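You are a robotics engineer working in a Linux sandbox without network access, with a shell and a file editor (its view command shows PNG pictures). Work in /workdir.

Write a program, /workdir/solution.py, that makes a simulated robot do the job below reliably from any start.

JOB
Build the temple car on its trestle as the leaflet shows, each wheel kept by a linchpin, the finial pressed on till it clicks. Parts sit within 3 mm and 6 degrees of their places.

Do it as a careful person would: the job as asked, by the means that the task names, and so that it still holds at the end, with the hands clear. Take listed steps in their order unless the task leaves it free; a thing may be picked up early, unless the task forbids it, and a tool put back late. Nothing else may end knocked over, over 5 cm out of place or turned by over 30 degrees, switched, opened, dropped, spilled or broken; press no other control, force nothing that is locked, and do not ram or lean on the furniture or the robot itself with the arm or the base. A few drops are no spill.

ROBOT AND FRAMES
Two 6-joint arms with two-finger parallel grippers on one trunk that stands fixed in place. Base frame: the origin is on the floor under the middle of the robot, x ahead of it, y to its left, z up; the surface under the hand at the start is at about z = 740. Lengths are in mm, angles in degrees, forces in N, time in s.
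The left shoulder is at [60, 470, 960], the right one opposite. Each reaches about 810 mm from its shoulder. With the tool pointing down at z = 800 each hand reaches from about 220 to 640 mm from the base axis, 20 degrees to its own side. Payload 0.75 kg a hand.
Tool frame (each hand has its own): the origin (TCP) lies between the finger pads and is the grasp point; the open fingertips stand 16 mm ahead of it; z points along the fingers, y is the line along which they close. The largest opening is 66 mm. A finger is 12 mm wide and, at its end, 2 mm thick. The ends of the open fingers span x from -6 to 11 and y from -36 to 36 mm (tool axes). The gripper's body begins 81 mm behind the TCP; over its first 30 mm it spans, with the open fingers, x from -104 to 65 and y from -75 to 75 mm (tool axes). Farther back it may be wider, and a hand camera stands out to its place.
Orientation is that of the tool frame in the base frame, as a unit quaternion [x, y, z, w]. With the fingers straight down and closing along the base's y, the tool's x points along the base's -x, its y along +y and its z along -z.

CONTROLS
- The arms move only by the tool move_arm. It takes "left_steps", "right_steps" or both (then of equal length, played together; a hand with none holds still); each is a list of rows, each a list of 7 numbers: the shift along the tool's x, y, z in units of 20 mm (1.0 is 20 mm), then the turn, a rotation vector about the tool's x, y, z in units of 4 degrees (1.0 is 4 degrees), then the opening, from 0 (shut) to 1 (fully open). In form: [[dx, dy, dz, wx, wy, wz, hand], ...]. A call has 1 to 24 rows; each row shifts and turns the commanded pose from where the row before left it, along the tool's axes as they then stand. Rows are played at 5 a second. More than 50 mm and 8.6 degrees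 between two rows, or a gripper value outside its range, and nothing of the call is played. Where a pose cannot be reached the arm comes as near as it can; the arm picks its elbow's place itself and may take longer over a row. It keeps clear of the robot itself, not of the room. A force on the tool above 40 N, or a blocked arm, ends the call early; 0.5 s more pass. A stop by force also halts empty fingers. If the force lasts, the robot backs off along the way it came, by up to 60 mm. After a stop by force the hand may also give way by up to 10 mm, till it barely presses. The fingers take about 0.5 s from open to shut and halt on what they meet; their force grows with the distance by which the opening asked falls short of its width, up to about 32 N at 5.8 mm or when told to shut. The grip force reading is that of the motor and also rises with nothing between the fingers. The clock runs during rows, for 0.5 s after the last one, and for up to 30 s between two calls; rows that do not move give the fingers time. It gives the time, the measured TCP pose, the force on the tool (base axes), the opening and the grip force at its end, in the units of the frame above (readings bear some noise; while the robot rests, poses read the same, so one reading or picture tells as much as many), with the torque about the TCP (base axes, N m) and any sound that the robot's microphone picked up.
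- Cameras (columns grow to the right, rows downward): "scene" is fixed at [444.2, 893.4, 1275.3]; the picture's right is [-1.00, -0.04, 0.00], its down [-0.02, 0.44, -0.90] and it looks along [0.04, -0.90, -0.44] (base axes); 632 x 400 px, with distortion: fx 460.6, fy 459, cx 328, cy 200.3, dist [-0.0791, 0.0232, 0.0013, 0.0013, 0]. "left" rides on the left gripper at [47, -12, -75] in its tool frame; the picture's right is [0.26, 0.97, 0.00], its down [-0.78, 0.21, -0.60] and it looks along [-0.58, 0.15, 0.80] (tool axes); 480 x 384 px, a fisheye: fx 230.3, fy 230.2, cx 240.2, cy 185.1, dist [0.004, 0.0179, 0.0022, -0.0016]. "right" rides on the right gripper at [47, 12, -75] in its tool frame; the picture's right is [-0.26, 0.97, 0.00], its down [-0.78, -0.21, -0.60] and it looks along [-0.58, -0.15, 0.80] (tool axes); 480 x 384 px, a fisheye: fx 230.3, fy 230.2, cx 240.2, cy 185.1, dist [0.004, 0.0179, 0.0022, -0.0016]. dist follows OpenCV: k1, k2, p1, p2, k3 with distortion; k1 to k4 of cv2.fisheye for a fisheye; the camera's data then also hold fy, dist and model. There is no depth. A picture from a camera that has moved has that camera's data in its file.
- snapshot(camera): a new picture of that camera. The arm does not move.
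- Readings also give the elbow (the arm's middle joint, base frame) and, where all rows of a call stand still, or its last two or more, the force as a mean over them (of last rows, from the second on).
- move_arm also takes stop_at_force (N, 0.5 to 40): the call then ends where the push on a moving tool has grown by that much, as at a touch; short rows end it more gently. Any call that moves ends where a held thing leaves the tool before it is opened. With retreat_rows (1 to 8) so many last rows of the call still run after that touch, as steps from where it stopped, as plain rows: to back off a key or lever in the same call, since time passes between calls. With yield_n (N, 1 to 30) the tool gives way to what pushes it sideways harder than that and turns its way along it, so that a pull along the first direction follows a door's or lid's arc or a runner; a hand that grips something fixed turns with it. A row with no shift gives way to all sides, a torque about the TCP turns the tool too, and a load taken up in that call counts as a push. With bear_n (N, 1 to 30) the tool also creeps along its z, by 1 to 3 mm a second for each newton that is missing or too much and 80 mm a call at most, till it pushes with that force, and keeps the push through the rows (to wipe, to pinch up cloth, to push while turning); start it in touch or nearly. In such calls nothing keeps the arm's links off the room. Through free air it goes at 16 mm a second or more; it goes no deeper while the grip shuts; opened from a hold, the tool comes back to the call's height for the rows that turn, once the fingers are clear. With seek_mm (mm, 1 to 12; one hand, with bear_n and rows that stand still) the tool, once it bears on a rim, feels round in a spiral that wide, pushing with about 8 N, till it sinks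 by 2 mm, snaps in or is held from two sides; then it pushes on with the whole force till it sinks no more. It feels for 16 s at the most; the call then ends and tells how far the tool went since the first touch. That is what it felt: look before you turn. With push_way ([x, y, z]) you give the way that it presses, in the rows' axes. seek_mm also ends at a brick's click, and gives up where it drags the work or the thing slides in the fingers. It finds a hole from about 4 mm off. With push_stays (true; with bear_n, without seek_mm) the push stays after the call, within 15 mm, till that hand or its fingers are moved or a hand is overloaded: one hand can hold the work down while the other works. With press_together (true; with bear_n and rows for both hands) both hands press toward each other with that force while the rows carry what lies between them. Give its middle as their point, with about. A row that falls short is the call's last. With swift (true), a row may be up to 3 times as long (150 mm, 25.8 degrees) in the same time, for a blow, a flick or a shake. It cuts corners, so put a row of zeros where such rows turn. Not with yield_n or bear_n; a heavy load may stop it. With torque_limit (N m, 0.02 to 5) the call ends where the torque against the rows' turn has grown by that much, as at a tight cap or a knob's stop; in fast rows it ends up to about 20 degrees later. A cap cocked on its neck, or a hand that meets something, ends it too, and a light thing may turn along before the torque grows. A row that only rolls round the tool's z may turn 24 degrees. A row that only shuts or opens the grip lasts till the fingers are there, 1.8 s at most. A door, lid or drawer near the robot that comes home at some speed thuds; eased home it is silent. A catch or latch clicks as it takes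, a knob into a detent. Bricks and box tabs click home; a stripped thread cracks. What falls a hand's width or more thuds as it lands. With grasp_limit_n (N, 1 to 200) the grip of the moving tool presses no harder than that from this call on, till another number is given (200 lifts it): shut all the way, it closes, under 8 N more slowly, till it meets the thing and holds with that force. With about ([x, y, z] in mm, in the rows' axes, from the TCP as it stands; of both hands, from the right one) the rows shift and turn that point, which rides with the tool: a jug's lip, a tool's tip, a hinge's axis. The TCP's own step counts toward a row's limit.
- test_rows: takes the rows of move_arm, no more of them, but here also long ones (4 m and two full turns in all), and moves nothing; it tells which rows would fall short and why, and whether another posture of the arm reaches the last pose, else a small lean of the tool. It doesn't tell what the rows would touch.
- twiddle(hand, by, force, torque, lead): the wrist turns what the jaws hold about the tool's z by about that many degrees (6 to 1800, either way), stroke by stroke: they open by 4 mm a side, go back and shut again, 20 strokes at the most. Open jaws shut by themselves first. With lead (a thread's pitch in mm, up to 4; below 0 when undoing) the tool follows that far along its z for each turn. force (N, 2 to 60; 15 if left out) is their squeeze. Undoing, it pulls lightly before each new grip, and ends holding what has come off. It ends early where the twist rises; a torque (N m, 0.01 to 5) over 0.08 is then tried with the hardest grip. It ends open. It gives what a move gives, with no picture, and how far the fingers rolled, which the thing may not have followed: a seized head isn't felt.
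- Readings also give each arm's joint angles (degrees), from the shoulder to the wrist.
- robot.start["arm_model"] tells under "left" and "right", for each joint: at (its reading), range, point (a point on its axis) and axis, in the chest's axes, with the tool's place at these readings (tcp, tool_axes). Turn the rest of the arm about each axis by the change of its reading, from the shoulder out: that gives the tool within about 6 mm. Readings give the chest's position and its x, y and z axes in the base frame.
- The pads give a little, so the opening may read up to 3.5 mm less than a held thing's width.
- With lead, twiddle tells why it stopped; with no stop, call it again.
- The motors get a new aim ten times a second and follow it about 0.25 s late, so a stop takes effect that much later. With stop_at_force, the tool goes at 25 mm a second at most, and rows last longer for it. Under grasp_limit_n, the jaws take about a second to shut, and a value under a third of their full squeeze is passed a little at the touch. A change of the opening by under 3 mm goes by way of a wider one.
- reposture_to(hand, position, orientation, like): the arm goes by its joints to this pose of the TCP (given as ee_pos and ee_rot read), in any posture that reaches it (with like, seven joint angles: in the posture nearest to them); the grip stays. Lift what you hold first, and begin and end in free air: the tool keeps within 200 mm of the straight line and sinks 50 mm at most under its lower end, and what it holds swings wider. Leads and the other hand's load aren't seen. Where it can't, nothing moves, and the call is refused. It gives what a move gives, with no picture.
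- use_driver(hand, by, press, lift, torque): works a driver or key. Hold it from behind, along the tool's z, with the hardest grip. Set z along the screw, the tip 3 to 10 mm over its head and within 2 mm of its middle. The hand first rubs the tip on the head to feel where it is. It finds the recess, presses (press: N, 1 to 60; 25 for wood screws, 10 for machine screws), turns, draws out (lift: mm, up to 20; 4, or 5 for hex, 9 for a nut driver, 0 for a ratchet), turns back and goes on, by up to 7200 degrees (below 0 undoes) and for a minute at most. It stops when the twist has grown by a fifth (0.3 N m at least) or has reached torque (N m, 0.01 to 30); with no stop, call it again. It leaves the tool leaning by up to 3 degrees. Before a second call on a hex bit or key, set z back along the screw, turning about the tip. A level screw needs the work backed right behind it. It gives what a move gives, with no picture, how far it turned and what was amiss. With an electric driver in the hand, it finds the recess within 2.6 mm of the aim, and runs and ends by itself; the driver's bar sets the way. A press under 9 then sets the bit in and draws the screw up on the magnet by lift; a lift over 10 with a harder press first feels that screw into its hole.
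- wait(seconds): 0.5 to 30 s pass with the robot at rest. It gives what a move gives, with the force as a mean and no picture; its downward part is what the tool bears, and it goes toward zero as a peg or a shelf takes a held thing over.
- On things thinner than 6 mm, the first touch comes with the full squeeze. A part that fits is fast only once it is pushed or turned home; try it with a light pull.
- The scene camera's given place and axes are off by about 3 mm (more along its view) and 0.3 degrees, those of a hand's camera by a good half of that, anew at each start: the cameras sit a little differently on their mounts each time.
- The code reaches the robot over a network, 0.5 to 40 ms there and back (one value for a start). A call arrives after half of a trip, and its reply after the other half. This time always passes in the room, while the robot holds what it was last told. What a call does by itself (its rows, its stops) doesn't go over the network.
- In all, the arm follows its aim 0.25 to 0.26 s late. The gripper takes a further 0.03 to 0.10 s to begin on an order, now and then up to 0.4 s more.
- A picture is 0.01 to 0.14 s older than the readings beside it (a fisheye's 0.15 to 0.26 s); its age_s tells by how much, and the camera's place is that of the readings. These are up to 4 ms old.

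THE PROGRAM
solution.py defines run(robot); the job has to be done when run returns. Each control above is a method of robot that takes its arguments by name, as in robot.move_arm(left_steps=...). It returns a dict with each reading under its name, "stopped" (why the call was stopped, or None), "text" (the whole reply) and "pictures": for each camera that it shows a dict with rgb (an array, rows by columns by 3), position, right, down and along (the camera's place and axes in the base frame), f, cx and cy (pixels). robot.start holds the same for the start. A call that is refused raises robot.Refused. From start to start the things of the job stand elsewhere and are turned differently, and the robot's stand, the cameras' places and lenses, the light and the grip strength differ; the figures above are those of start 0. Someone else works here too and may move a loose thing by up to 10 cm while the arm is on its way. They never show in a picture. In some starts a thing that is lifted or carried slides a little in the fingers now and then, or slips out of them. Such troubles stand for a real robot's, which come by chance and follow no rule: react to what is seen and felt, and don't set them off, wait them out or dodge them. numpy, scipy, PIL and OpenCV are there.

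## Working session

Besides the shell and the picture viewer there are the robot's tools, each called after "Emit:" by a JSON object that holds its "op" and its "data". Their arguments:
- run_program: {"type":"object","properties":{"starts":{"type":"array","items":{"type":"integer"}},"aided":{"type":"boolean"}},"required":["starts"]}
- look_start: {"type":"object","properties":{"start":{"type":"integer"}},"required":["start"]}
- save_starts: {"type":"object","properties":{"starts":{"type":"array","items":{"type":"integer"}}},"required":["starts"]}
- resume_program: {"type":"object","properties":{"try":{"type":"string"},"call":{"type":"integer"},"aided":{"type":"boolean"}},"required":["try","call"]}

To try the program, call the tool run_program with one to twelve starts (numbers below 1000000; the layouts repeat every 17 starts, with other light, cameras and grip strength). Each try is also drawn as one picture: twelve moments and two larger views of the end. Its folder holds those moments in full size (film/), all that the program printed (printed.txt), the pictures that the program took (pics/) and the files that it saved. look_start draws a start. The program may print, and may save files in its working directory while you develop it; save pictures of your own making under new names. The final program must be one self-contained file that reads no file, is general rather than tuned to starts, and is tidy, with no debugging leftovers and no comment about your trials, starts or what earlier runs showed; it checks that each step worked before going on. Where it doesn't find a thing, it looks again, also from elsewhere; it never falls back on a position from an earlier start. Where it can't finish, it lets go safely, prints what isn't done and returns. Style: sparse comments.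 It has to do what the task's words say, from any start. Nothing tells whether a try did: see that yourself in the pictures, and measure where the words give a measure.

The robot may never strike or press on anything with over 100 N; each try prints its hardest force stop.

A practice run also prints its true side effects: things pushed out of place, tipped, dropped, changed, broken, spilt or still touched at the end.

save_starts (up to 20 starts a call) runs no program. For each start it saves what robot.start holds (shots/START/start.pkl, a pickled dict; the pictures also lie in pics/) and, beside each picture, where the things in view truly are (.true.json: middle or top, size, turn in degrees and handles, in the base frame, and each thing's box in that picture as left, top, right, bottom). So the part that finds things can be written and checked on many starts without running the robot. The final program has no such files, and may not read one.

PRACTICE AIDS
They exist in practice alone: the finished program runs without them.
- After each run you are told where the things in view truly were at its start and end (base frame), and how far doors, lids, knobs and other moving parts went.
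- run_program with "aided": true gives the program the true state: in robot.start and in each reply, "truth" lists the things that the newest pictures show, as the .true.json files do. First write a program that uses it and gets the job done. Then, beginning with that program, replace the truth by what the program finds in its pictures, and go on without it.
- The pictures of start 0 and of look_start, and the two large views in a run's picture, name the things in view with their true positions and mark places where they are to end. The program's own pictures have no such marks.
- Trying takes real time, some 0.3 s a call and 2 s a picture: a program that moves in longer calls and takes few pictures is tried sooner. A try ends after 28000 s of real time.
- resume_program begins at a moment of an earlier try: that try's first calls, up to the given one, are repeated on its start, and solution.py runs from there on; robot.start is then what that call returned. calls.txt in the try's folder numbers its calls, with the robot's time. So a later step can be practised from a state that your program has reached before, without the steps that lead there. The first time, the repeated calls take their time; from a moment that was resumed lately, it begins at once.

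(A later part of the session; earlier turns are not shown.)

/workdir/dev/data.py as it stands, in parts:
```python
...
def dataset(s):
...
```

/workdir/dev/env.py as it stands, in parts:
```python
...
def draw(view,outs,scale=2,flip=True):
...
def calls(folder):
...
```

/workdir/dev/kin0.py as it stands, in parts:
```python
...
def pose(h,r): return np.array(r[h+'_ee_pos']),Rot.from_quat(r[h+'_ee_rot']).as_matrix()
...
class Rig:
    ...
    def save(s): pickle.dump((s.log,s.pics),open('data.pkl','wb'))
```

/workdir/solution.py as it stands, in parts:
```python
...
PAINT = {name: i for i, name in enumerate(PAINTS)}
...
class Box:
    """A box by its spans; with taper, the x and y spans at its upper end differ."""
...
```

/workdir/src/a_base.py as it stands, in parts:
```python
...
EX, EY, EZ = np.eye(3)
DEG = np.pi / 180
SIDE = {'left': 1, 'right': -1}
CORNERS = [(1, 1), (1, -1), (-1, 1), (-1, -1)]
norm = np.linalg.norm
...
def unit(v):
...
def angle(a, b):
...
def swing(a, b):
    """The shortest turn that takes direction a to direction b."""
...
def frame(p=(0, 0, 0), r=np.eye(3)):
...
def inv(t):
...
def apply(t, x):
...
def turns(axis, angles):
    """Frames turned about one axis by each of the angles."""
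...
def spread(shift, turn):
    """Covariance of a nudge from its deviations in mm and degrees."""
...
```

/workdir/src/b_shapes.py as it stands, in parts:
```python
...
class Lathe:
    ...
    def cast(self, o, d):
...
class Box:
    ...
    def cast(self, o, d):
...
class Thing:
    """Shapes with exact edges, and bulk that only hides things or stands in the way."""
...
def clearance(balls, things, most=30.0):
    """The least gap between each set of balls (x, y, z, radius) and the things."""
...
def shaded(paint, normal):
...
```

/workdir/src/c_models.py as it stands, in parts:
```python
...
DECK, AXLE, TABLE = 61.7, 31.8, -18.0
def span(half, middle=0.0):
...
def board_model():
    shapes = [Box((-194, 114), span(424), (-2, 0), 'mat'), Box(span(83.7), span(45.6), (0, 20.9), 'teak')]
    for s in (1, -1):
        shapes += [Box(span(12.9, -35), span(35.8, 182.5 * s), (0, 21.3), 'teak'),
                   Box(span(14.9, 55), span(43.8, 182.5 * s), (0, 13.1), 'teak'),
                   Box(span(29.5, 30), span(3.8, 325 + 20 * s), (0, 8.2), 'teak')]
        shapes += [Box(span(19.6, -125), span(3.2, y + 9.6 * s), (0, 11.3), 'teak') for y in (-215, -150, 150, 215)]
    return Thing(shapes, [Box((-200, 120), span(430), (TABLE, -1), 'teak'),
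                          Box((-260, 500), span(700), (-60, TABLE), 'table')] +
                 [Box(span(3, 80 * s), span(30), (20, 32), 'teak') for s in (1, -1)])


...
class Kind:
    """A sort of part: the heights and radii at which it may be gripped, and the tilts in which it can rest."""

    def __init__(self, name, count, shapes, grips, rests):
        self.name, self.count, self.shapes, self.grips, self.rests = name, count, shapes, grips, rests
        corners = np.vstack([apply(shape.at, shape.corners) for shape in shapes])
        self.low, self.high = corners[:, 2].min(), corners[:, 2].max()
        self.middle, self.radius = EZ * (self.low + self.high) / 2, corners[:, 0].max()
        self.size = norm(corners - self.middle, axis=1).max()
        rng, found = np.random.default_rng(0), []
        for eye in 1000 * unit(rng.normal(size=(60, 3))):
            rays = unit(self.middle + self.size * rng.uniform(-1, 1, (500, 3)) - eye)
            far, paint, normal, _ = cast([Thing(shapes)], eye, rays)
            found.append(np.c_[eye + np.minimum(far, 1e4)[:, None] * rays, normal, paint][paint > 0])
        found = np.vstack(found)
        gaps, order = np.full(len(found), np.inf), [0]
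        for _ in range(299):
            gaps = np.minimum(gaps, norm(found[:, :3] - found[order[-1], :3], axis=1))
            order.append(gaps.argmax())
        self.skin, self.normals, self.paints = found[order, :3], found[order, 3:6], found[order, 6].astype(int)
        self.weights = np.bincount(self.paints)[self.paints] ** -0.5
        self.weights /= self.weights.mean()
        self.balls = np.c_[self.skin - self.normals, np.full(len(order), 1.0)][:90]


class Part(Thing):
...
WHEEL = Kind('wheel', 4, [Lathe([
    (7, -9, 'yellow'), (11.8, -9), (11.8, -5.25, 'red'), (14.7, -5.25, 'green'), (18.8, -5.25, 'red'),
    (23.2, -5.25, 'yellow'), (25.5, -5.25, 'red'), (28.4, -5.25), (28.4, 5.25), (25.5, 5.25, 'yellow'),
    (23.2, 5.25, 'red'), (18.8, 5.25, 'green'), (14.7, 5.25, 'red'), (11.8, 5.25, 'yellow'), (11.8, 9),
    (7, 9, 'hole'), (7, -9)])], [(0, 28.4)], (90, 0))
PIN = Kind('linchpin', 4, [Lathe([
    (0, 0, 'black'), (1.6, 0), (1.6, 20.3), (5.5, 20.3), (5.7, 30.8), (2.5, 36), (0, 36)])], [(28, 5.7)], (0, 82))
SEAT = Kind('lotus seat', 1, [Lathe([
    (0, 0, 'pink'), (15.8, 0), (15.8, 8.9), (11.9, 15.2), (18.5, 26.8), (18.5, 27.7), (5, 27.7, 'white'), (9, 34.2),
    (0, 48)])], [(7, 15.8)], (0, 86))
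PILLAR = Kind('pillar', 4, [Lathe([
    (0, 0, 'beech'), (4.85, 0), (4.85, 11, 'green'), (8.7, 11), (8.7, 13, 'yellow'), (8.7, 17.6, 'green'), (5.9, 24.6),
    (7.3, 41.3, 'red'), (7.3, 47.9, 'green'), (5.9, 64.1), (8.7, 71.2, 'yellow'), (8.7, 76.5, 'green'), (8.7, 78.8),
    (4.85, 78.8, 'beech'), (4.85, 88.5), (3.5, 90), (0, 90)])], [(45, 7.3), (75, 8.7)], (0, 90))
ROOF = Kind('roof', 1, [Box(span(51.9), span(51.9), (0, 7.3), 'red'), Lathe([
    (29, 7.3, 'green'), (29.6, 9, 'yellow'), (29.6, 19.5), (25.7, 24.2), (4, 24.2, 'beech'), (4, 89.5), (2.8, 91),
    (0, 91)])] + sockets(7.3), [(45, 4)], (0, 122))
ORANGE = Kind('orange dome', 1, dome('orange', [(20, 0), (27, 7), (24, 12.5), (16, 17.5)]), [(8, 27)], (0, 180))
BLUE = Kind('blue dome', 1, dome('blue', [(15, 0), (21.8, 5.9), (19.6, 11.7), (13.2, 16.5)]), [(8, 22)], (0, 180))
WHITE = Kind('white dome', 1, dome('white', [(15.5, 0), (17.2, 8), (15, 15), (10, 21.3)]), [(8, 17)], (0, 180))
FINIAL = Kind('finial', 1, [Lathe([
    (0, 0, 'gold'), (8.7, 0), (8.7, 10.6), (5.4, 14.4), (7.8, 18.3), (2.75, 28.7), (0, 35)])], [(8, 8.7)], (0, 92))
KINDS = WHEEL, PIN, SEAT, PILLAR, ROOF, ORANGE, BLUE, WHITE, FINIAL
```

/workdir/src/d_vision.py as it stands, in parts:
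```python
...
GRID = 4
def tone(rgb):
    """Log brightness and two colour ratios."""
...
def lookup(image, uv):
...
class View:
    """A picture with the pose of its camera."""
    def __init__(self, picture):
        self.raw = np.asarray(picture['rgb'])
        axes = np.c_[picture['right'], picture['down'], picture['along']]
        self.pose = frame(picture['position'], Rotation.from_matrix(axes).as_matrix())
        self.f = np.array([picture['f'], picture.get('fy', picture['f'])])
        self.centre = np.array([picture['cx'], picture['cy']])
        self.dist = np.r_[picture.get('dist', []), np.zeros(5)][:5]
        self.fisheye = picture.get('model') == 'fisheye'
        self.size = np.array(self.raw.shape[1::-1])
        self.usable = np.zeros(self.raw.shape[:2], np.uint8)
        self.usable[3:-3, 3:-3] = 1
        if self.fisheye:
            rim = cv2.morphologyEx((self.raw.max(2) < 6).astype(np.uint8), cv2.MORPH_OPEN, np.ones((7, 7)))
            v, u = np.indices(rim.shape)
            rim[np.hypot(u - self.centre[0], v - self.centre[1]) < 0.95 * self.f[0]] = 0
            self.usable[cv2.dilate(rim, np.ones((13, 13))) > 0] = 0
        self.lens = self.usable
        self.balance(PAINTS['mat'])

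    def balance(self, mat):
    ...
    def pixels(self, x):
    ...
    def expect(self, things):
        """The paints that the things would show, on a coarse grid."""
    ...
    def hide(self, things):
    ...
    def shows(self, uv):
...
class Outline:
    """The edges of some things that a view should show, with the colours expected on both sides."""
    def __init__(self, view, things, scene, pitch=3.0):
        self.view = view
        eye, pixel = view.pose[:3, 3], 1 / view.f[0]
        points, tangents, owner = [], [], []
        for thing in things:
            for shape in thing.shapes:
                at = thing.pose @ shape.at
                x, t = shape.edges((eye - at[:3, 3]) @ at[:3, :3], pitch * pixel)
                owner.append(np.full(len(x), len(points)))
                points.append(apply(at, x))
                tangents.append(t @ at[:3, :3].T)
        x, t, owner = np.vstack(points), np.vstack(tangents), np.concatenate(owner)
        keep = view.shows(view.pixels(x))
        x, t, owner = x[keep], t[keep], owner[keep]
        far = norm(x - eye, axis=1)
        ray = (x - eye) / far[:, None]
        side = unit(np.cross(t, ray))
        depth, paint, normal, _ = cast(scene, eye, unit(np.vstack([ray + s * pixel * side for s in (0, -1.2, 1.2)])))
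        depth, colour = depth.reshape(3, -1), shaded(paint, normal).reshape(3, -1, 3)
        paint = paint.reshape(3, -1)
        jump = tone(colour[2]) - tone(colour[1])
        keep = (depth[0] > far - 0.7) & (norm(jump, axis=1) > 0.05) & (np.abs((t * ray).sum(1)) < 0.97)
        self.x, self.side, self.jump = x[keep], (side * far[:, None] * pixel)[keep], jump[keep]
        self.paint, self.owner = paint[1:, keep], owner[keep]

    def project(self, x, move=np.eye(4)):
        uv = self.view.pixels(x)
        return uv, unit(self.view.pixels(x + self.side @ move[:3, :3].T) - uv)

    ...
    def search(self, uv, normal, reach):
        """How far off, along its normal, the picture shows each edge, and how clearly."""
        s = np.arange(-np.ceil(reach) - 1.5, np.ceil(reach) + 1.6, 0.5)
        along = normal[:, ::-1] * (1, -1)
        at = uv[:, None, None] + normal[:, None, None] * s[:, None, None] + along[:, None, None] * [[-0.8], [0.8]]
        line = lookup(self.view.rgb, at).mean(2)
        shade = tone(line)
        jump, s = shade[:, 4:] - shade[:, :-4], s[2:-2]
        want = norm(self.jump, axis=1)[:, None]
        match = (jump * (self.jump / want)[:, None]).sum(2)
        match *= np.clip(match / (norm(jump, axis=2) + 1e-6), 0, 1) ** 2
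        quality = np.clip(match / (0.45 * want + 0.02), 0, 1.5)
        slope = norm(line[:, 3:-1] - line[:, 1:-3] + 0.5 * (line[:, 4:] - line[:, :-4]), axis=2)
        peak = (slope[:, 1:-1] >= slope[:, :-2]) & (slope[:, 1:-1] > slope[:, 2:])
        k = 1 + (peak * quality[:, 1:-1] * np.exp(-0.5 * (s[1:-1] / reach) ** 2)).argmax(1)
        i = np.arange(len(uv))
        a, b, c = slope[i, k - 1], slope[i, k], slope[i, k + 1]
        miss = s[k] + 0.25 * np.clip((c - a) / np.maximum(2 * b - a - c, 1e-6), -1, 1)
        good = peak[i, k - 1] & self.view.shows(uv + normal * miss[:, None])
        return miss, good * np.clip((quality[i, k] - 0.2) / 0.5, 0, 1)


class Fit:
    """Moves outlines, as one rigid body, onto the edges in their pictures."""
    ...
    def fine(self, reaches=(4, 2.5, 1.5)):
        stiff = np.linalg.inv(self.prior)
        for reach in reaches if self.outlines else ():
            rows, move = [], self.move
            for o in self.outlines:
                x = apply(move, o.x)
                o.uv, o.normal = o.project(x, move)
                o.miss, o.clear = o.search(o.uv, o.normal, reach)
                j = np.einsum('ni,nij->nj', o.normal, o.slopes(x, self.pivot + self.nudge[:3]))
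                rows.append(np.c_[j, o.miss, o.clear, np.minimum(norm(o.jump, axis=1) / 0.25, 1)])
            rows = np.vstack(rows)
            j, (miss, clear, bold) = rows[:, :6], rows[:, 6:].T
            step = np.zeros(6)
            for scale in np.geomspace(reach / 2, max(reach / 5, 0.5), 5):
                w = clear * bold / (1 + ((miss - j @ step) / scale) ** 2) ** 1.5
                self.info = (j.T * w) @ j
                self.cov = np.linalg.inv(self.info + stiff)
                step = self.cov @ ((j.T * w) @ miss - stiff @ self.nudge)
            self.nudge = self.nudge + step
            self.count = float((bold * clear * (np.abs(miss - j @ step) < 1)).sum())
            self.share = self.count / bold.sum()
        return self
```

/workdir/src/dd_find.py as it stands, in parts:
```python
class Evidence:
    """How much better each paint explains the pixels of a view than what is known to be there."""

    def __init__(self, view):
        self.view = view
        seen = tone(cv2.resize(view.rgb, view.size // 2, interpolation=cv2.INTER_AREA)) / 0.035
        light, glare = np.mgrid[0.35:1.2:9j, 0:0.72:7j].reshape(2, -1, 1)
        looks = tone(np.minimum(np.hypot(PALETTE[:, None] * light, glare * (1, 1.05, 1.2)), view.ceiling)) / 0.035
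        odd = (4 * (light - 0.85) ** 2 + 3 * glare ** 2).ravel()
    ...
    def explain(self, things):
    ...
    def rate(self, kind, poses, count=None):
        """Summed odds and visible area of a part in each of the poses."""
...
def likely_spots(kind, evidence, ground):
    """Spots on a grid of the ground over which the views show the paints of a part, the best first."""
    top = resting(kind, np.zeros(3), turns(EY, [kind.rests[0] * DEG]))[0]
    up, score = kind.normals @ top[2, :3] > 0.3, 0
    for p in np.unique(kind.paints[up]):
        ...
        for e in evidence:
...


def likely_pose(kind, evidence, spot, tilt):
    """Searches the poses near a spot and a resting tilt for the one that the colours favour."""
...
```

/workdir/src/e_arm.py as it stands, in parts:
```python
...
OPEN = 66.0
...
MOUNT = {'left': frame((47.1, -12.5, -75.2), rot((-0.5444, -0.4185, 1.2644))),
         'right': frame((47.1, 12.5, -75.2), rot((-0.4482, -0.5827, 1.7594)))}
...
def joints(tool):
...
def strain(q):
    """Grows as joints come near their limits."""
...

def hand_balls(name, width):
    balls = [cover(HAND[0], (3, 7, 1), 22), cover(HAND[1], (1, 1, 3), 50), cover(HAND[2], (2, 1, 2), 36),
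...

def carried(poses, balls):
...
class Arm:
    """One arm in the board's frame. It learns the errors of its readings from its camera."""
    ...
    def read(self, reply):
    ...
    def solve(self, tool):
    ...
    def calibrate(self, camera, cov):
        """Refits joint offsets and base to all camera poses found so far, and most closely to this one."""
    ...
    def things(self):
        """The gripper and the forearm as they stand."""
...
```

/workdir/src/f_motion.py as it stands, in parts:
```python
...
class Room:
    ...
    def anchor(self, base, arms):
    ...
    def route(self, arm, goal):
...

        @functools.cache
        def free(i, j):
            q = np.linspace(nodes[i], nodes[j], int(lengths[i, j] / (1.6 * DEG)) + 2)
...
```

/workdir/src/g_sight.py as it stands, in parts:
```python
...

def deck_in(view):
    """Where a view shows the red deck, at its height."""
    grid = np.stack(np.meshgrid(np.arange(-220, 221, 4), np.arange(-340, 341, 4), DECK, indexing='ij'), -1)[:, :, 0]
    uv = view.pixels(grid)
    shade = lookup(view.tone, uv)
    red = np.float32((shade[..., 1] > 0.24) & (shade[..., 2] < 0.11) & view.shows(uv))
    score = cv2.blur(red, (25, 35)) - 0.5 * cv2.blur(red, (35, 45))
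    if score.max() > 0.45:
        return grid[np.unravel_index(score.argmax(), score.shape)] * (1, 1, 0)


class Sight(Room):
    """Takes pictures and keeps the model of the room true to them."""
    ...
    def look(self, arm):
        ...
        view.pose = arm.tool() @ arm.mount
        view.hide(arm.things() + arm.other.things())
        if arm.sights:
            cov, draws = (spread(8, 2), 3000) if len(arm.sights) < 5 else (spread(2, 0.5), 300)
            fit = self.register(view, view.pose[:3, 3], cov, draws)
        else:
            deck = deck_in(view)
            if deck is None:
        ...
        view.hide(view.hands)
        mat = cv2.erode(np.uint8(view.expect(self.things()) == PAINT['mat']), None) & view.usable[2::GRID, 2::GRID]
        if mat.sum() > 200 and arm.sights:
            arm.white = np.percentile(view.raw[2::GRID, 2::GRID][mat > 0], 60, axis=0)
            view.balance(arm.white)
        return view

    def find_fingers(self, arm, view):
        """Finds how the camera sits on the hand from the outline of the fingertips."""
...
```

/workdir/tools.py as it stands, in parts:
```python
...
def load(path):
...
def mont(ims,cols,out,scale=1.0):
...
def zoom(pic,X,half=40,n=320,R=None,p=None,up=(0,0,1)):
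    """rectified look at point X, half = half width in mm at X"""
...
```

View /workdir/tmp/a.png

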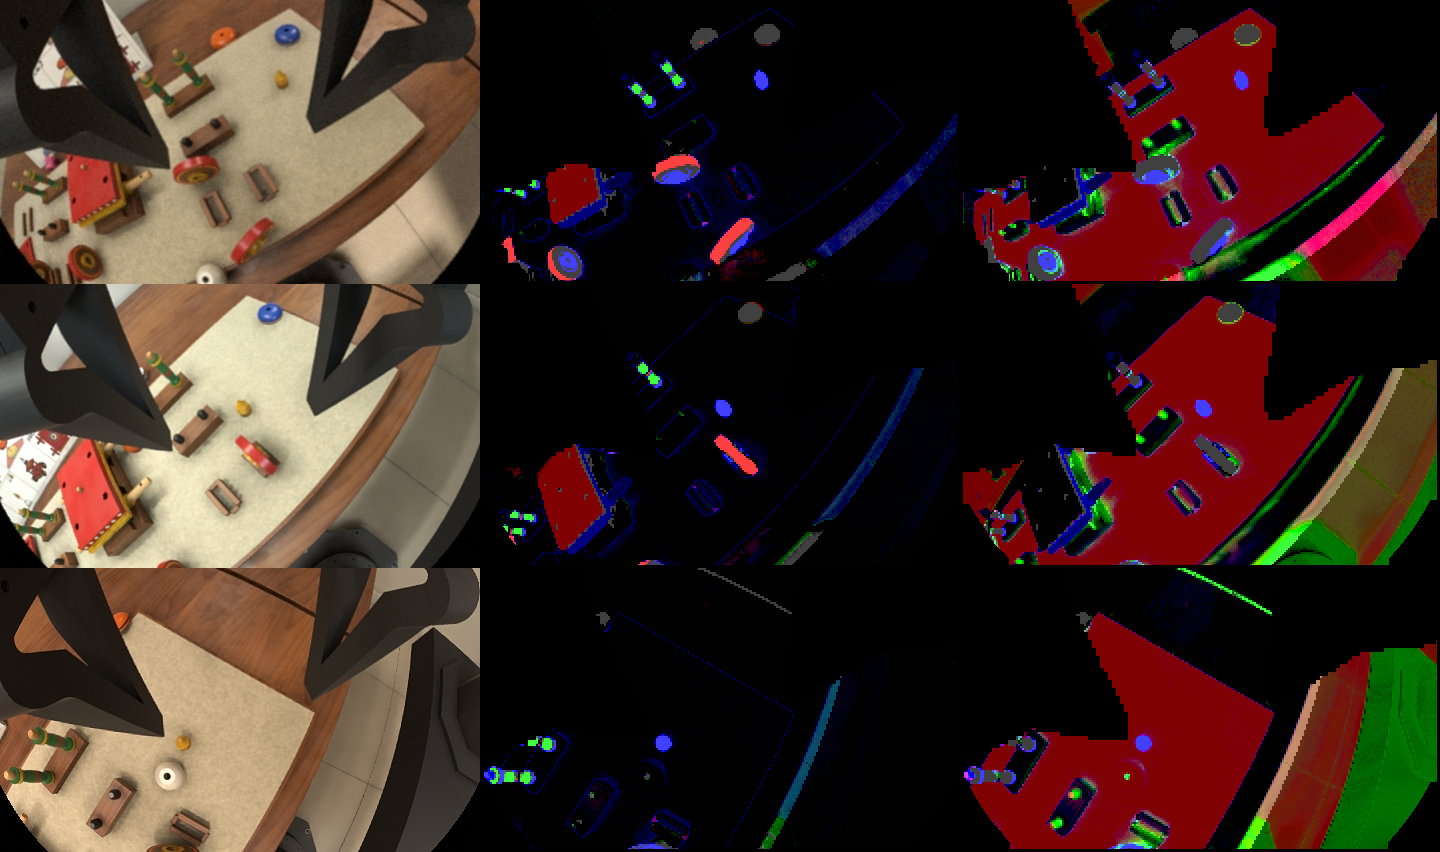

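```bash
cd /workdir && python - <<'E'
s=open('src/c_models.py').read()
s=s.replace("Box((-260, 500), span(700), (-60, TABLE), 'table')] +","Box((-236, 500), span(700), (-60, TABLE), 'table'),\n                          Box((-260, -236), span(700), (-60, TABLE), 'none')] +")
s=s.replace("        self.weights = np.bincount(self.paints)[self.paints] ** -0.5\n","""        near = cdist(self.skin, found[:, :3]) < 3
        plain = ((near & (self.paints[:, None] == found[:, 6])).sum(1) / near.sum(1)) ** 4
        self.weights = plain / np.sqrt(np.bincount(self.paints, plain)[self.paints] + 5)
""")
open('src/c_models.py','w').write(s)
s=open('src/dd_find.py').read()
s=s.replace("up, score = kind.normals @ top[2, :3] > 0.3, 0","up, score = (kind.normals @ top[2, :3] > 0.3) & (kind.weights > 0.5), 0")
s=s.replace("class Evidence:","class Evidence:")
open('src/dd_find.py','w').write(s)
s=open('src/d_vision.py').read()
s=s.replace("        keep = (depth[0] > far - 0.7)","        pale = (np.sort(paint[1:], 0).T == (PAINT['mat'], PAINT['white'])).all(1)\n        jump[pale] = 0.051, 0, 0\n        keep = (depth[0] > far - 0.7)")
s=s.replace("self.paint, self.owner = paint[1:, keep], owner[keep]","self.paint, self.owner, self.pale = paint[1:, keep], owner[keep], pale[keep]")
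s=s.replace("        match *= np.clip(match / (norm(jump, axis=2)","        match[self.pale] = np.abs(match[self.pale])\n        match *= np.clip(match / (norm(jump, axis=2)")
open('src/d_vision.py','w').write(s)
s=open('src/g_sight.py').read()
s=s.rstrip()+'''

    def refine(self, part, views, cov, reaches=((4, 2.5), (2.5, 1.5))):
        """Moves a part onto its edges in the views."""
        start, scene = part.pose, self.things(part) + [part]
        pivot, nudge = part.middle, np.zeros(6)
        for some in reaches:
            outlines = [Outline(view, [part], scene, 2) for view in views]
            for outline in outlines:
                outline.x = apply(start @ inv(part.pose), outline.x)
            fit = Fit(outlines, pivot, cov, nudge).fine(some)
            part.pose, nudge = fit.move @ start, fit.nudge
        return fit

    def detect(self, part, evidence, ground):
        """Looks for a part on a grid of the ground and leaves it at the best match, if that is a good one."""
        kind, found = part.kind, []
        for spot in likely_spots(kind, evidence, ground)[:6]:
            near = sorted((e for e in evidence if e.odds(spot[None] + 12 * EZ, kind.paints[:1])[1][0]),
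                          key=lambda e: norm(e.view.pose[:3, 3] - spot))[:4]
            for tilt in kind.rests if near else ():
                part.pose = likely_pose(kind, near, spot, tilt)
                fit = self.refine(part, [e.view for e in near], spread(3, 12))
                odds, area = sum(e.rate(kind, part.pose[None]) for e in near)[:, 0]
                found.append((fit.share * fit.count / (fit.count + 8) + 0.5 * odds / (area + 0.3), part.pose, fit, near))
            if found and max(f[0] for f in found) > 0.8:
                break
        found.sort(key=lambda f: -f[0])
        part.pose = found[0][1] if found and found[0][0] > 0.3 else None
        return found


'''
open('src/g_sight.py','w').write(s)
E
cat > tmp/a5.py <<'E'
exec(open('/workdir/dev/data.py').read())
ims=[]
class R: start=pickle.load(open('shots/0/start.pkl','rb'))
for s in map(int,sys.argv[2:]):
    V,T=dataset(s); w=Sight(R); w.parts=[Part(K,frame((x,y*sg,3))) for K,x,ys in((PIN,-35,(160,205)),(PILLAR,55,(155,210))) for y in ys for sg in(1,-1)]
    t0=time.time(); E=[Evidence(v).explain(w.things()+[w.leaflet]) for v in V]
    g=np.stack(np.meshgrid(np.arange(-256,200,4.),np.arange(-540,541,4.),0,indexing='ij'),-1)[:,:,0]
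    eye=1e5*EZ; r=unit(g.reshape(-1,3)-eye); g[...,2]=(1e5+cast([w.board],eye,r)[0]*r[:,2]).reshape(g.shape[:2]); out=[]
    for K in (ROOF,ORANGE,BLUE,SEAT,WHEEL,WHEEL,WHEEL,WHEEL,FINIAL,WHITE):
        part=Part(K); F=w.detect(part,E,g)
        if part.pose is None: out.append(K.name[:3]+' NONE'); part.pose=F[0][1]
        w.parts.append(part)
        for e in E: e.explain([part])
        tt=[t for t in T if t['kind'] is K]; t=min(tt,key=lambda t:norm(t['c']-part.middle)) if tt else None
        tl=round(angle(part.pose[:3,2],EZ)/DEG)
        out.append(f"{K.name[:3]} {F[0][0]*100:.0f}/{F[1][0]*100:.0f} "+(f"{norm(part.middle-t['c']):.0f}mm{tl-t['tilt']}" if t else f'{tl}'))
        if K in(WHITE,):
            for e in (F[0][3]*4)[:4]:
                v=e.view; o=Outline(v,[part],w.things(),2); pic=dict(v.pic,rgb=draw(v,[o],3,False),f=v.f[0]*3,fy=v.f[1]*3,cx=v.centre[0]*3+1,cy=v.centre[1]*3+1); ims.append(zoom(pic,part.middle,32,150,v.pose[:3,:3],v.pose[:3,3]))
    print(s,'|'.join(out),round(time.time()-t0))
    pickle.dump([(p.kind.name,p.pose) for p in w.parts],open(f'tmp/parts{s}.pkl','wb'))
mont(ims,4,f'tmp/a{sys.argv[1]}.png')
E
cat > tmp/a5.sh <<'E'
export OMP_NUM_THREADS=1
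python tmp/a5.py 1 18 19 21 22 24 >tmp/o1 & python tmp/a5.py 2 25 27 28 29 30 > tmp/o2; wait; cat tmp/o1 tmp/o2
python -c "
from PIL import Image; import numpy as np
Image.fromarray(np.hstack([np.array(Image.open(f'tmp/a{i}.png')) for i in (1,2)])).save('tmp/a.png')"
E
sh tmp/a5.sh
```

```text
18 roo 89/17 0mm0|ora 90/87 1mm10|blu 114/110 0mm1|lot 45/28 17mm19|whe 47/44 0mm90|whe 44/41 0mm90|whe 41/34 0mm90|whe 32/22 0mm91|fin 109/82 2|whi 85/71 4 13
19 roo 93/27 1mm1|ora 117/116 2mm12|blu 114/104 1mm3|lot 91/34 0mm1|whe 43/38 2mm90|whe 38/30 0mm90|whe 62/30 1mm88|whe NONE|whe 30/0 1mm90|fin 128/127 0|whi 94/83 3 13
21 roo 77/19 0mm0|ora 86/83 4mm168|blu 113/99 0mm3|lot 76/13 1mm2|whe 46/42 2mm93|whe 52/43 1mm89|whe 44/42 1mm91|whe 42/3 1mm87|fin 118/104 0|whi 83/83 3 13
22 roo 97/26 1mm1|ora 117/116 5mm170|blu 88/83 0mm-1|lot 103/45 0mm0|whe 36/32 0mm91|whe 57/31 1mm88|whe 31/26 1mm86|whe NONE|whe 26/0 0mm90|fin 126/82 0|whi 96/96 161 13
24 roo 96/32 1mm0|ora 101/98 2mm12|blu 89/75 13mm7|lot 86/35 0mm1|whe 47/44 0mm91|whe 44/40 0mm90|whe 36/17 1mm91|whe 37/17 5mm93|fin 127/91 2|whi 71/54 1 14
25 roo 103/13 1mm1|ora 101/100 4mm5|blu 113/105 1mm3|lot 100/50 0mm0|whe 40/31 1mm93|whe 31/14 0mm89|whe NONE|whe 14/0 2mm92|whe NONE|whe 0/0 99mm90|fin 94/40 4|whi 102/94 157 13
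27 roo 88/29 1mm1|ora 87/83 2mm-10|blu 71/25 14mm11|lot 100/95 0mm0|whe 61/54 1mm90|whe 54/42 0mm89|whe 42/36 0mm90|whe 36/14 0mm90|fin 131/130 1|whi 85/57 1mm5 14
28 roo 90/20 0mm0|ora 90/86 2mm-10|blu 101/97 1mm5|lot 52/25 17mm21|whe 39/30 1mm87|whe NONE|whe 30/30 1mm91|whe NONE|whe 30/22 7mm91|whe NONE|whe 22/13 4mm93|fin 125/124 1|whi NONE|whi 21/16 126 13
29 roo 87/25 1mm0|ora 119/117 1mm2|blu 94/52 4mm10|lot 107/51 1mm0|whe 77/57 0mm90|whe 57/53 2mm86|whe 49/40 0mm91|whe 40/0 0mm90|fin 115/76 2|whi 89/64 66 12
30 roo 92/18 1mm1|ora 110/106 2mm9|blu 111/104 1mm3|lot 109/61 0mm0|whe 57/54 1mm87|whe 54/48 0mm90|whe 48/41 1mm92|whe 41/0 0mm90|fin 129/116 1|whi 69/53 39 14
```

```bash
cd /workdir && python - <<'E'
s=open('src/d_vision.py').read()
a=s.index("        depth, paint, normal, _ = cast(scene, eye, unit(np.vstack"); b=s.index("    def project(self")
s=s[:a]+'''        rays = np.vstack([ray + s * pixel * side for s in (0, -0.8, 0.8, -2.2, 2.2)])
        depth, paint, normal, _ = cast(scene, eye, unit(rays))
        colour, paint = shaded(paint, normal).reshape(5, -1, 3), paint.reshape(5, -1)
        jump = tone(0.6 * colour[2] + 0.4 * colour[4]) - tone(0.6 * colour[1] + 0.4 * colour[3])
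        pale = (np.sort(paint[1:3], 0).T == (PAINT['mat'], PAINT['white'])).all(1)
        jump[pale] = 0.06, 0, 0
        keep = (depth[:len(x)] > far - 0.7) & (norm(jump, axis=1) > 0.05) & (np.abs((t * ray).sum(1)) < 0.97)
        keep &= (paint[1:3] == paint[3:]).any(0)
        self.x, self.side, self.jump = x[keep], (side * far[:, None] * pixel)[keep], jump[keep]
        self.paint, self.owner, self.pale = paint[1:3, keep], owner[keep], pale[keep]
        self.bold = (np.minimum(norm(jump, axis=1) / 0.25, 1) * (0.4 + 0.6 * (paint[1:3] == paint[3:]).all(0)))[keep]

'''+s[b:]
s=s.replace("o.clear, np.minimum(norm(o.jump, axis=1) / 0.25, 1)])","o.clear, o.bold])")
open('src/d_vision.py','w').write(s)

s=open('src/g_sight.py').read()
a=s.index("def deck_in"); b=s.index("class Sight")
s=s[:a]+'''def deck_in(view):
    """Where a view shows the red deck, at its height."""
    grid = np.stack(np.meshgrid(np.arange(-220, 221, 4), np.arange(-340, 341, 4), DECK, indexing='ij'), -1)[:, :, 0]
    uv = view.pixels(grid)
    shade = lookup(view.tone, uv)
    red = np.float32((shade[..., 1] - 1.5 * shade[..., 2] > 0.1) & (shade[..., 1] > 0.03) & view.shows(uv))
    score = cv2.blur(red, (25, 35)) - 0.5 * cv2.blur(red, (35, 45))
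    if score.max() > 0.5:
        return grid[np.unravel_index(score.argmax(), score.shape)] * (1, 1, 0)


'''+s[b:]
s=s.replace('''        view.hide(arm.things() + arm.other.things())
        if arm.sights:''','''        view.hide(arm.things() + arm.other.things())
        mat = cv2.erode(np.uint8(view.expect(self.things()) == PAINT['mat']), None) & view.usable[2::GRID, 2::GRID]
        if mat.sum() > 200:
            arm.white = np.percentile(view.raw[2::GRID, 2::GRID][mat > 0], 60 if arm.sights else 75, axis=0)
            view.balance(arm.white)
        if arm.sights:''')
a=s.index("        mat = cv2.erode(np.uint8(view.expect(self.things()) == PAINT['mat']), None) & view.usable[2::GRID, 2::GRID]\n        if mat.sum() > 200 and"); b=s.index("        return view\n\n    def find_fingers")
s=s[:a]+s[b:]
s=s.replace("[Outline(view, [part], scene, 2) for view in views]","[Outline(view, [part], scene + view.hands, 2) for view in views]")
open('src/g_sight.py','w').write(s)
s=open('src/d_vision.py').read()
s=s.replace("        self.lens = self.usable\n","        self.lens, self.hands = self.usable, []\n")
open('src/d_vision.py','w').write(s)
E
cat > tmp/a7.py <<'E'
exec(open('/workdir/dev/env.py').read())
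for s in (17,18,19,21,22,24,25,26,27,28,29,30):
    L=calls(f'runs/013_start{s}'); out=[]
    for h in SIDE:
        i=[i for i,(n,k,r) in enumerate(L) if n=='snapshot' and k['camera']==h][0]
        class R:
            start=L[i-1][2]
            def snapshot(camera): return L[i][2]
        w=Sight(R); v=w.look(w.arms[h=='right']); out.append(v and round(float(v.share),2))
    print(s,out,end='; ')
E
python tmp/a7.py; sh tmp/a5.sh | cut -c1-230
```

```text
17 [0.59, 0.7]; 18 [0.73, 0.66]; 19 [0.59, 0.58]; 21 [0.75, 0.63]; 22 [0.69, 0.69]; 24 [0.65, 0.63]; 25 [0.63, 0.53]; 26 [0.63, 0.54]; 27 [0.67, 0.63]; 28 [0.62, 0.65]; 29 [0.69, 0.74]; 30 [0.63, 0.58]; 18 roo 88/17 0mm0|ora 90/88 1mm10|blu 114/111 0mm1|lot 46/27 17mm18|whe 62/60 0mm90|whe 60/56 1mm90|whe 56/47 0mm90|whe 43/30 0mm90|fin 109/78 2|whi 84/74 4 14
19 roo 94/29 1mm1|ora 118/117 2mm12|blu 113/105 1mm3|lot 93/31 0mm1|whe 55/53 2mm90|whe 58/53 1mm91|whe 53/40 0mm90|whe 74/40 1mm88|fin 129/127 0|whi 94/88 3 14
21 roo 76/20 0mm0|ora 87/84 4mm168|blu 112/98 0mm3|lot 77/14 1mm2|whe 58/49 1mm93|whe 65/49 1mm89|whe 56/49 1mm91|whe 49/3 1mm87|fin 120/106 0|whi 90/88 164 15
22 roo 99/27 1mm1|ora 120/119 5mm170|blu 90/84 0mm-1|lot 104/46 0mm0|whe 49/44 0mm91|whe 68/43 0mm89|whe 43/42 0mm90|whe 42/0 1mm86|fin 127/84 1|whi 101/98 161 14
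24 roo 97/32 1mm0|ora 102/98 2mm12|blu 89/74 13mm5|lot 88/35 0mm1|whe 62/60 0mm91|whe 60/57 0mm90|whe 51/25 1mm91|whe 34/25 6mm91|fin 128/89 2|whi 71/53 1 17
25 roo 103/13 1mm1|ora 103/102 4mm5|blu 112/107 1mm3|lot 102/53 0mm0|whe 53/44 1mm93|whe 44/27 0mm90|whe NONE|whe 27/0 1mm88|whe 39/0 1mm88|fin 95/42 4|whi 108/101 157 14
27 roo 88/31 1mm1|ora 90/83 2mm-10|blu 74/25 14mm10|lot 101/99 0mm0|whe 67/65 1mm90|whe 65/56 0mm89|whe 56/54 0mm90|whe 54/23 0mm90|fin 133/133 1|whi 84/57 1mm4 15
28 roo 89/19 0mm0|ora 91/86 2mm-10|blu 101/96 1mm4|lot 54/28 17mm20|whe 54/42 1mm87|whe 42/38 7mm91|whe 38/30 1mm91|whe NONE|whe 28/9 4mm92|fin 127/126 1|whi NONE|whi 19/17 128 14
29 roo 87/22 1mm0|ora 119/117 1mm2|blu 99/52 4mm9|lot 108/50 0mm0|whe 90/69 0mm90|whe 69/66 1mm88|whe 65/57 0mm91|whe 57/0 0mm90|fin 117/77 2|whi 92/62 66 14
30 roo 94/18 1mm1|ora 110/106 2mm9|blu 111/105 1mm3|lot 110/60 0mm0|whe 72/71 1mm88|whe 71/60 0mm90|whe 60/57 1mm92|whe 57/0 0mm90|fin 131/117 1|whi 73/57 40 17
```

```bash
cd /workdir && cat > src/h_grasp.py <<'E'
# ---------------------------------------------------------------- picking up

SPINS = turns(EZ, np.arange(0, 360, 15) * DEG)
TIP, BACK = np.array((3.4, 0, 16.8)), frame(-45 * EZ)


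@functools.cache
def grasps(kind):
    """Tool poses in a part's frame by style and spin, with each style's width and drawback."""
    tools, widths, costs = [], [], []
    for (height, radius), tilt, bite in itertools.product(kind.grips, range(-180, 180, 12), (3.5, 6, 10)):
        tool = frame(height * EZ) @ turns(EY, (180 - tilt) * DEG) @ frame(bite * EZ - TIP)
        if clearance(carried(tool[None], hand_balls('left', 2 * radius + 3)), [Thing(kind.shapes)])[0] > 0:
            tools.append(SPINS @ tool)
            widths.append(2 * radius)
            costs.append(5 / bite + 0.4 * (1 - np.cos((tilt - 36) * DEG)) + 0.5 * kind.grips.index((height, radius)))
    return np.array(tools), np.array(widths), np.array(costs)


class Grasp:
    def __init__(self, arm, tool, width, cost):
        self.arm, self.tool, self.width, self.cost = arm, tool, width, cost
        self.opening = min(width + 16, OPEN)


class Hands(Sight):
    """Chooses grasps and picks parts up."""

    def effort(self, arm, part, tools, width, lift):
        """How awkward it is to bring the fingers to each tool pose and to lift the part from there."""
        q = arm.solve(np.array([tools, tools @ frame(-18 * EZ), tools @ BACK, frame(lift) @ tools]))
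        cost = strain(q).max(0)
        things = self.things(part, arm.other.load) + [self.leaflet]
        for stages, some, near in ((q[:1], things[:1], 1.5), (q[:1], things[1:], 3), (q[1:], things, 3)):
            for w in np.unique(width):
                k = np.isfinite(cost) & (width == w)
                gap = clearance(arm.balls(stages[:, k], w) * (1, 1, 1, 1.15), some, 12.0).min(0)
                cost[k] += np.where(gap > 0, 2 * np.exp(-np.abs(gap) / near), np.inf)
        return cost

    def way_out(self, part):
        """The level shift after which a part can be lifted freely."""
        shifts = np.vstack([np.zeros(3)] + [far * SPINS[:, :3, 0] for far in (8, 16, 26, 40)])
        path = np.array([s * shifts + z * EZ for s, z in ((0.3, 2), (0.6, 2), *((1, z) for z in range(4, 60, 5)))])
        balls = carried(part.pose, part.kind.balls) + np.pad(path, ((0, 0), (0, 0), (0, 1)))[:, :, None]
        gap = clearance(balls, self.things(part)[1:], 4.0)
        return shifts[((4 - gap) ** 2 + norm(shifts, axis=1) / 25).sum(0).argmin()]

    def options(self, arm, part, goal=None):
        """Grasps with which an arm can take a part and bring it to the goal, the best first."""
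        kind, found = part.kind, []
        tools, widths, costs = grasps(kind)
        widths = np.broadcast_to(widths[:, None], tools.shape[:2])
        then = costs[:, None] + np.zeros(widths.shape)
        if goal is not None:
            then += self.effort(arm, part, goal @ tools, np.minimum(widths + 9, OPEN), goal[:3, 2] * (kind.depth + 20))
            period = len(SPINS) // 4 if kind is ROOF else 1
            then = np.tile(then.reshape(len(tools), -1, period).min(1), len(SPINS) // period)
        k = np.isfinite(then)
        for flip in kind.flips:
            cost = then[k] + self.effort(arm, part, part.pose @ flip @ tools[k], np.minimum(widths[k] + 16, OPEN),
                                         self.way_out(part) + 35 * EZ)
            found += [(cost[i], flip, tools[k][i], widths[k][i]) for i in np.argsort(cost)[:30] if cost[i] < np.inf]
        return sorted(found, key=lambda f: f[0])
E
python - <<'E'
s=open('/workdir/src/c_models.py').read()
s=s.replace("def __init__(self, name, count, shapes, grips, rests):\n        self.name, self.count,","def __init__(self, name, depth, shapes, grips, rests):\n        self.name, self.depth,")
for n,c,d in(('wheel',4,40.3),('linchpin',4,20.3),('lotus seat',1,8.3),('pillar',4,11),('roof',1,11.2),('orange dome',1,67),('blue dome',1,49.5),('white dome',1,32.5),('finial',1,10)): s=s.replace(f"Kind('{n}', {c},",f"Kind('{n}', {d},")
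s=s.replace("        rng, found = np.random","        self.flips = [np.eye(4), turns(EX, np.pi)][:1 + (self.low == -self.high)]\n        rng, found = np.random")
open('/workdir/src/c_models.py','w').write(s)
s=open('/workdir/src/e_arm.py').read()
s=s.replace("def hand_balls(","@functools.cache\ndef hand_balls(")
open('/workdir/src/e_arm.py','w').write(s)
E
cat > tmp/b1.py <<'E'
exec(open('/workdir/dev/data.py').read())
OFF={2:(0,100),4:(50,0),5:(0,-100),6:(0,-100),9:(0,-100),7:(0,50),16:(0,50),8:(50,-50)}
def goals():
    G=[(WHEEL,frame((48*a,62.5*b,AXLE),swing(EZ,b*EY))) for a,b in CORNERS]+[(PIN,frame((48*a,82*b,17.5))) for a,b in CORNERS]+[(SEAT,frame(DECK*EZ))]+[(PILLAR,frame((38*a,38*b,DECK-11))) for a,b in CORNERS]
    return G+[(K,frame((129.5+z)*EZ)) for K,z in((ROOF,0),(ORANGE,24),(BLUE,42),(WHITE,59),(FINIAL,81))]
if __name__=='__main__':
  class R: start=pickle.load(open('shots/0/start.pkl','rb'))
  for s in map(int,sys.argv[1:]):
    w=Sight(R); w.anchor(frame(-np.r_[np.array((514,48))+OFF.get(s%17,0),758]),w.arms)
    w.parts=[Part([K for K in KINDS if K.name==n][0],p) for n,p in pickle.load(open(f'tmp/parts{s}.pkl','rb'))]
    for K,g in goals():
        t=time.time(); O=[(o,a,p) for p in w.parts if p.kind is K and p.goal is None for a in w.arms for o in w.options(a,p,g)[:1]]
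        if not O: print(K.name,'NONE'); p=[p for p in w.parts if p.kind is K and p.goal is None][0]
        else:
            o,a,p=min(O,key=lambda x:x[0][0]); T=p.pose@o[1]@o[2]
            print(K.name,a.name,round(o[0],1),'tilt',round(np.arctan2(-o[2][2,0],-o[2][2,2])/DEG),'lean',round(angle(T[:3,2],-EZ)/DEG),'tip',apply(o[2],TIP).round(),(a.solve(T)/DEG).round(),round(time.time()-t,1))
        p.pose=p.goal=g
E
python tmp/b1.py 19
```

```text
Traceback (most recent call last):
  File "/workdir/tmp/b1.py", line 1, in <module>
    exec(open('/workdir/dev/data.py').read())
    ~~~~^^^^^^^^^^^^^^^^^^^^^^^^^^^^^^^^^^^^^
  File "<string>", line 1, in <module>
  File "<string>", line 4, in <module>
  File "/workdir/src/c_models.py", line 80, in <module>
    WHEEL = Kind('wheel', 40.3, [Lathe([
  File "/workdir/src/c_models.py", line 46, in __init__
    self.name, self.depth, self.shapes, self.grips, self.rests = name, count, shapes, grips, rests
                                                                       ^^^^^
NameError: name 'count' is not defined. Did you mean: 'mont'?
```

```bash
cd /workdir && sed -i 's/= name, count, shapes, grips, rests/= name, depth, shapes, grips, rests/' src/c_models.py && python tmp/b1.py 19
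```

```text
Traceback (most recent call last):
  File "/workdir/tmp/b1.py", line 12, in <module>
    t=time.time(); O=[(o,a,p) for p in w.parts if p.kind is K and p.goal is None for a in w.arms for o in w.options(a,p,g)[:1]]
                                                                                                          ^^^^^^^^^
AttributeError: 'Sight' object has no attribute 'options'
```

```bash
cd /workdir && sed -i 's/Sight(R)/Hands(R)/' tmp/b1.py && python tmp/b1.py 19
```

```text
wheel left 3.2 tilt 84 lean 20 tip [ 6.  0. -1.] [-44.  29. 105.   7.  65. -56.] 0.9
wheel NONE
wheel left 1.1 tilt 60 lean 30 tip [ 9.  0. -5.] [ -8.  31. 106.  -6.  72. -12.] 0.8
wheel right 3.5 tilt -48 lean 45 tip [ 4.  1. -4.] [ 75.  58.  58. -49.  68. 116.] 0.2
linchpin left 2.0 tilt 12 lean 12 tip [ 0.  1. 22.] [ -21.   33.   96.   13.   57. -118.] 1.7
linchpin right 4.7 tilt 48 lean 48 tip [ 0.  3. 26.] [  32.   47.   83.   67.   44. -107.] 0.4
linchpin left 1.8 tilt 12 lean 12 tip [-0. -1. 22.] [-16.  31.  99. -16.  48.  84.] 1.2
linchpin right 2.6 tilt 60 lean 60 tip [ 0.  5. 25.] [  33.   53.   78.   85.   46. -119.] 0.4
lotus seat left 3.0 tilt 0 lean 1 tip [ 0. -0.  4.] [-27.  20. 124.   1.  35.  -7.] 0.4
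pillar left 0.9 tilt 24 lean 24 tip [ 1. -4. 36.] [ -4.  39.  83. -29.  53.  87.] 4.2
pillar left 0.9 tilt 24 lean 24 tip [ 1. -4. 36.] [-10.  40.  81. -28.  52.  81.] 2.3
pillar left 1.5 tilt 48 lean 48 tip [ 7. -2. 38.] [-50.  60.  51.  47.  36. -67.] 2.1
pillar right 1.8 tilt 48 lean 48 tip [ 2.  7. 38.] [ 29.  53.  66.  58.  39. -86.] 1.1
roof left 0.8 tilt 24 lean 23 tip [ 1.  4. 36.] [  -9.   35.   89.   28.   57. -100.] 0.4
orange dome NONE
blue dome left 2.6 tilt 24 lean 27 tip [1. 0. 5.] [-60.  52.  65.  30.  61. -92.] 0.5
white dome NONE
finial left 3.7 tilt 36 lean 36 tip [ 1. -1.  5.] [-60.  57.  60.  13.  28. -20.] 0.3
```

```bash
cd /workdir && cat > tmp/b2.py <<'E'
__name__='x'; exec(open('tmp/b1.py').read())
class R: start=pickle.load(open('shots/0/start.pkl','rb'))
for off in ((0,0),(0,100),(20,120),(70,0),(20,-120),(70,-70)):
    w=Hands(R); w.anchor(frame(-np.r_[np.array((514,48))+off,758]),w.arms); out=[]
    for K,g in goals():
        p=Part(K,g); tools,widths,costs=grasps(K); W=np.broadcast_to(widths[:,None],tools.shape[:2])
        c=[(costs[:,None]+w.effort(a,p,g@tools,np.minimum(W+9,OPEN),g[:3,2]*(K.depth+20))).min() for a in w.arms]
        out.append(f'{K.name[:2]} {c[0]:.1f}/{c[1]:.1f}'); w.parts.append(p)
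    print(off,' '.join(out).replace('inf','-'))
E
python tmp/b2.py; python -c "
import pickle
s=pickle.load(open('/workdir/shots/0/start.pkl','rb'))
print([j['range'] for j in s['arm_model']['right']['joints']])"
```

```text
(0, 0) wh 1.1/- wh -/1.6 wh 1.0/- wh 5.5/1.1 li 1.5/- li -/2.0 li 1.3/- li -/1.4 lo 2.8/4.2 pi 0.8/2.0 pi 1.2/1.0 pi 0.7/1.1 pi 0.8/0.8 ro 0.7/0.9 or 1.7/1.9 bl 1.5/1.6 wh 1.6/1.7 fi 2.2/2.4
(0, 100) wh 1.0/- wh -/- wh 0.9/- wh 2.1/1.9 li 1.4/- li -/3.6 li 1.3/- li 2.0/1.7 lo 2.5/- pi 0.7/- pi 0.7/2.5 pi 0.6/3.6 pi 0.7/1.3 ro 0.6/1.9 or 1.6/3.1 bl 1.4/2.6 wh 1.5/2.6 fi 2.2/3.3
(20, 120) wh 1.0/- wh -/- wh 0.9/- wh 2.1/2.6 li 1.4/- li -/- li 1.3/- li 2.0/2.2 lo 2.5/- pi 0.7/- pi 0.8/- pi 0.6/- pi 0.7/1.8 ro 0.6/- or 1.6/- bl 1.4/- wh 1.5/- fi 2.2/5.5
(70, 0) wh 1.8/- wh -/- wh 1.1/- wh -/1.6 li 2.2/- li -/3.3 li 1.4/- li -/1.6 lo 3.7/5.1 pi 1.0/- pi 1.8/1.7 pi 0.8/1.7 pi 0.9/1.0 ro 0.8/1.3 or 1.8/2.4 bl 1.6/2.0 wh 1.7/2.1 fi 2.3/2.7
(20, -120) wh 2.4/- wh -/1.1 wh 1.4/3.7 wh -/1.0 li 2.3/- li -/1.6 li 1.5/- li -/1.3 lo 4.7/2.8 pi 1.3/0.9 pi 4.0/0.8 pi 0.9/0.8 pi 1.5/0.7 ro 1.1/0.7 or 2.1/1.7 bl 1.8/1.5 wh 1.9/1.6 fi 2.5/2.2
(70, -70) wh 2.5/- wh -/2.2 wh 1.5/- wh -/1.2 li 3.0/- li -/2.4 li 1.5/- li -/1.4 lo 4.5/4.2 pi 1.4/2.1 pi 3.8/1.1 pi 0.9/1.0 pi 1.4/0.8 ro 1.1/0.9 or 2.1/1.9 bl 1.8/1.6 wh 1.9/1.7 fi 2.5/2.4Traceback (most recent call last):
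  File "<string>", line 4, in <module>
    print([j['range'] for j in s['arm_model']['right']['joints']])
                               ~~~~~~~~~~~~~~~~~~~~~~~^^^^^^^^^^
KeyError: 'joints'
```

```bash
cd /workdir && cat > tmp/b3.py <<'E'
__name__='x'; exec(open('tmp/b1.py').read())
class R: start=pickle.load(open('shots/0/start.pkl','rb'))
print(R.start['arm_model']['right']['range'])
for s in STARTS:
    V,T=dataset(s); o=[]
    for h in SIDE:
        a=Arm(R,h); a.stand=a.base=frame(-np.r_[np.array((514,48))+OFF.get(s%17,0),758])@a.shoulder
        for v in V:
            if v.cam==h: a.q=joints(inv(a.shoulder)@View(v.pic).pose@inv(MOUNT[h])); a.calibrate(v.pose,spread(1,.3))
        o.append(a.errors[6:9].round())
    print(s,*o,end=';')
print()
w=Hands(R); w.anchor(frame((-514,-148,-758)),w.arms); K,g=goals()[1]; p=Part(K,g); tools,widths,costs=grasps(K)
for a in w.arms:
    q=a.solve(g@tools).reshape(-1,6); k=np.isfinite(q).all(1); q=q[k]; T=(g@tools).reshape(-1,4,4)[k]
    b=a.balls(q,66.); g0=clearance(b,[w.board]); g1=clearance(b,[w.car]); g2=clearance(b,[w.trunk,w.leaflet]); 
    for i in np.argsort(-np.min([g0,g1,g2],0))[:7]: print(a.name,(q[i]/DEG).round(),g0[i].round(1),g1[i].round(1),T[i][:3,2],T[i][:3,0])
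E
python tmp/b3.py
```

```text
[[-175.0, 175.0], [-104.0, 70.0], [0.0, 0.0], [2.0, 178.0], [-175.0, 175.0], [-105.0, 126.0], [-175.0, 175.0]]
18 [ 3. -1. -0.] [-2. -3.  0.];19 [5. 0. 2.] [ 1.  4. -2.];21 [ -1. -13.  -3.] [-3. -3.  1.];22 [-5. -4. -4.] [-1.  1.  1.];24 [ 5. -1. -4.] [-3.  0. -3.];25 [-5. -2. -3.] [-3.  7. -2.];27 [ 5. -1. -1.] [ 2.  1. -4.];28 [ 1. -6.  1.] [ 3. 19.  0.];29 [ 3.  5. -0.] [-6. -1.  3.];30 [ 0. -1. -1.] [ 1. -2.  4.];
left [ -48.   70.   27.   35.   79. -149.] 9.9 0.4 [ 0.48  0.31 -0.82] [ 0.15 -0.95 -0.27]
left [ -48.   71.   27.   35.   79. -149.] 8.3 -0.4 [ 0.48  0.31 -0.82] [ 0.15 -0.95 -0.27]
left [-49.  77.  15.  34.  84.  34.] 10.4 -1.4 [ 0.48  0.31 -0.82] [-0.15  0.95  0.27]
left [ -48.   71.   26.   35.   79. -149.] 5.0 -1.7 [ 0.48  0.31 -0.82] [ 0.15 -0.95 -0.27]
left [-48.  78.  13.  34.  85.  35.] 8.3 -2.3 [ 0.48  0.31 -0.82] [-0.15  0.95  0.27]
left [ -42.   70.   22.   15.   81. -134.] 10.5 -5.9 [ 0.26  0.1  -0.96] [ 0.03 -0.99 -0.1 ]
left [-52.  65.  45.  51.  67.  11.] 3.9 -6.1 [ 0.67  0.31 -0.67] [-0.22  0.95  0.22]
right [ 44.  70.  37.  28.  28. 103.] 8.0 7.4 [ 0.37  0.67 -0.64] [-0.33  0.74  0.58]
right [ 45.  70.  35.  27.  29. -75.] 9.5 7.4 [ 0.37  0.67 -0.64] [ 0.33 -0.74 -0.58]
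right [ 44.  71.  35.  28.  29. 104.] 6.3 5.5 [ 0.37  0.67 -0.64] [-0.33  0.74  0.58]
right [ 45.  71.  33.  26.  29. -74.] 7.8 5.5 [ 0.37  0.67 -0.64] [ 0.33 -0.74 -0.58]
right [ 45.  73.  30.  25.  31. -73.] 5.3 3.6 [ 0.37  0.67 -0.64] [ 0.33 -0.74 -0.58]
right [ 44.  72.  32.  26.  30. 105.] 3.6 3.6 [ 0.37  0.67 -0.64] [-0.33  0.74  0.58]
right [  41.   71.   39.   62.   28. -110.] 0.5 5.8 [ 0.29  0.81 -0.51] [ 0.4  -0.59 -0.7 ]
```

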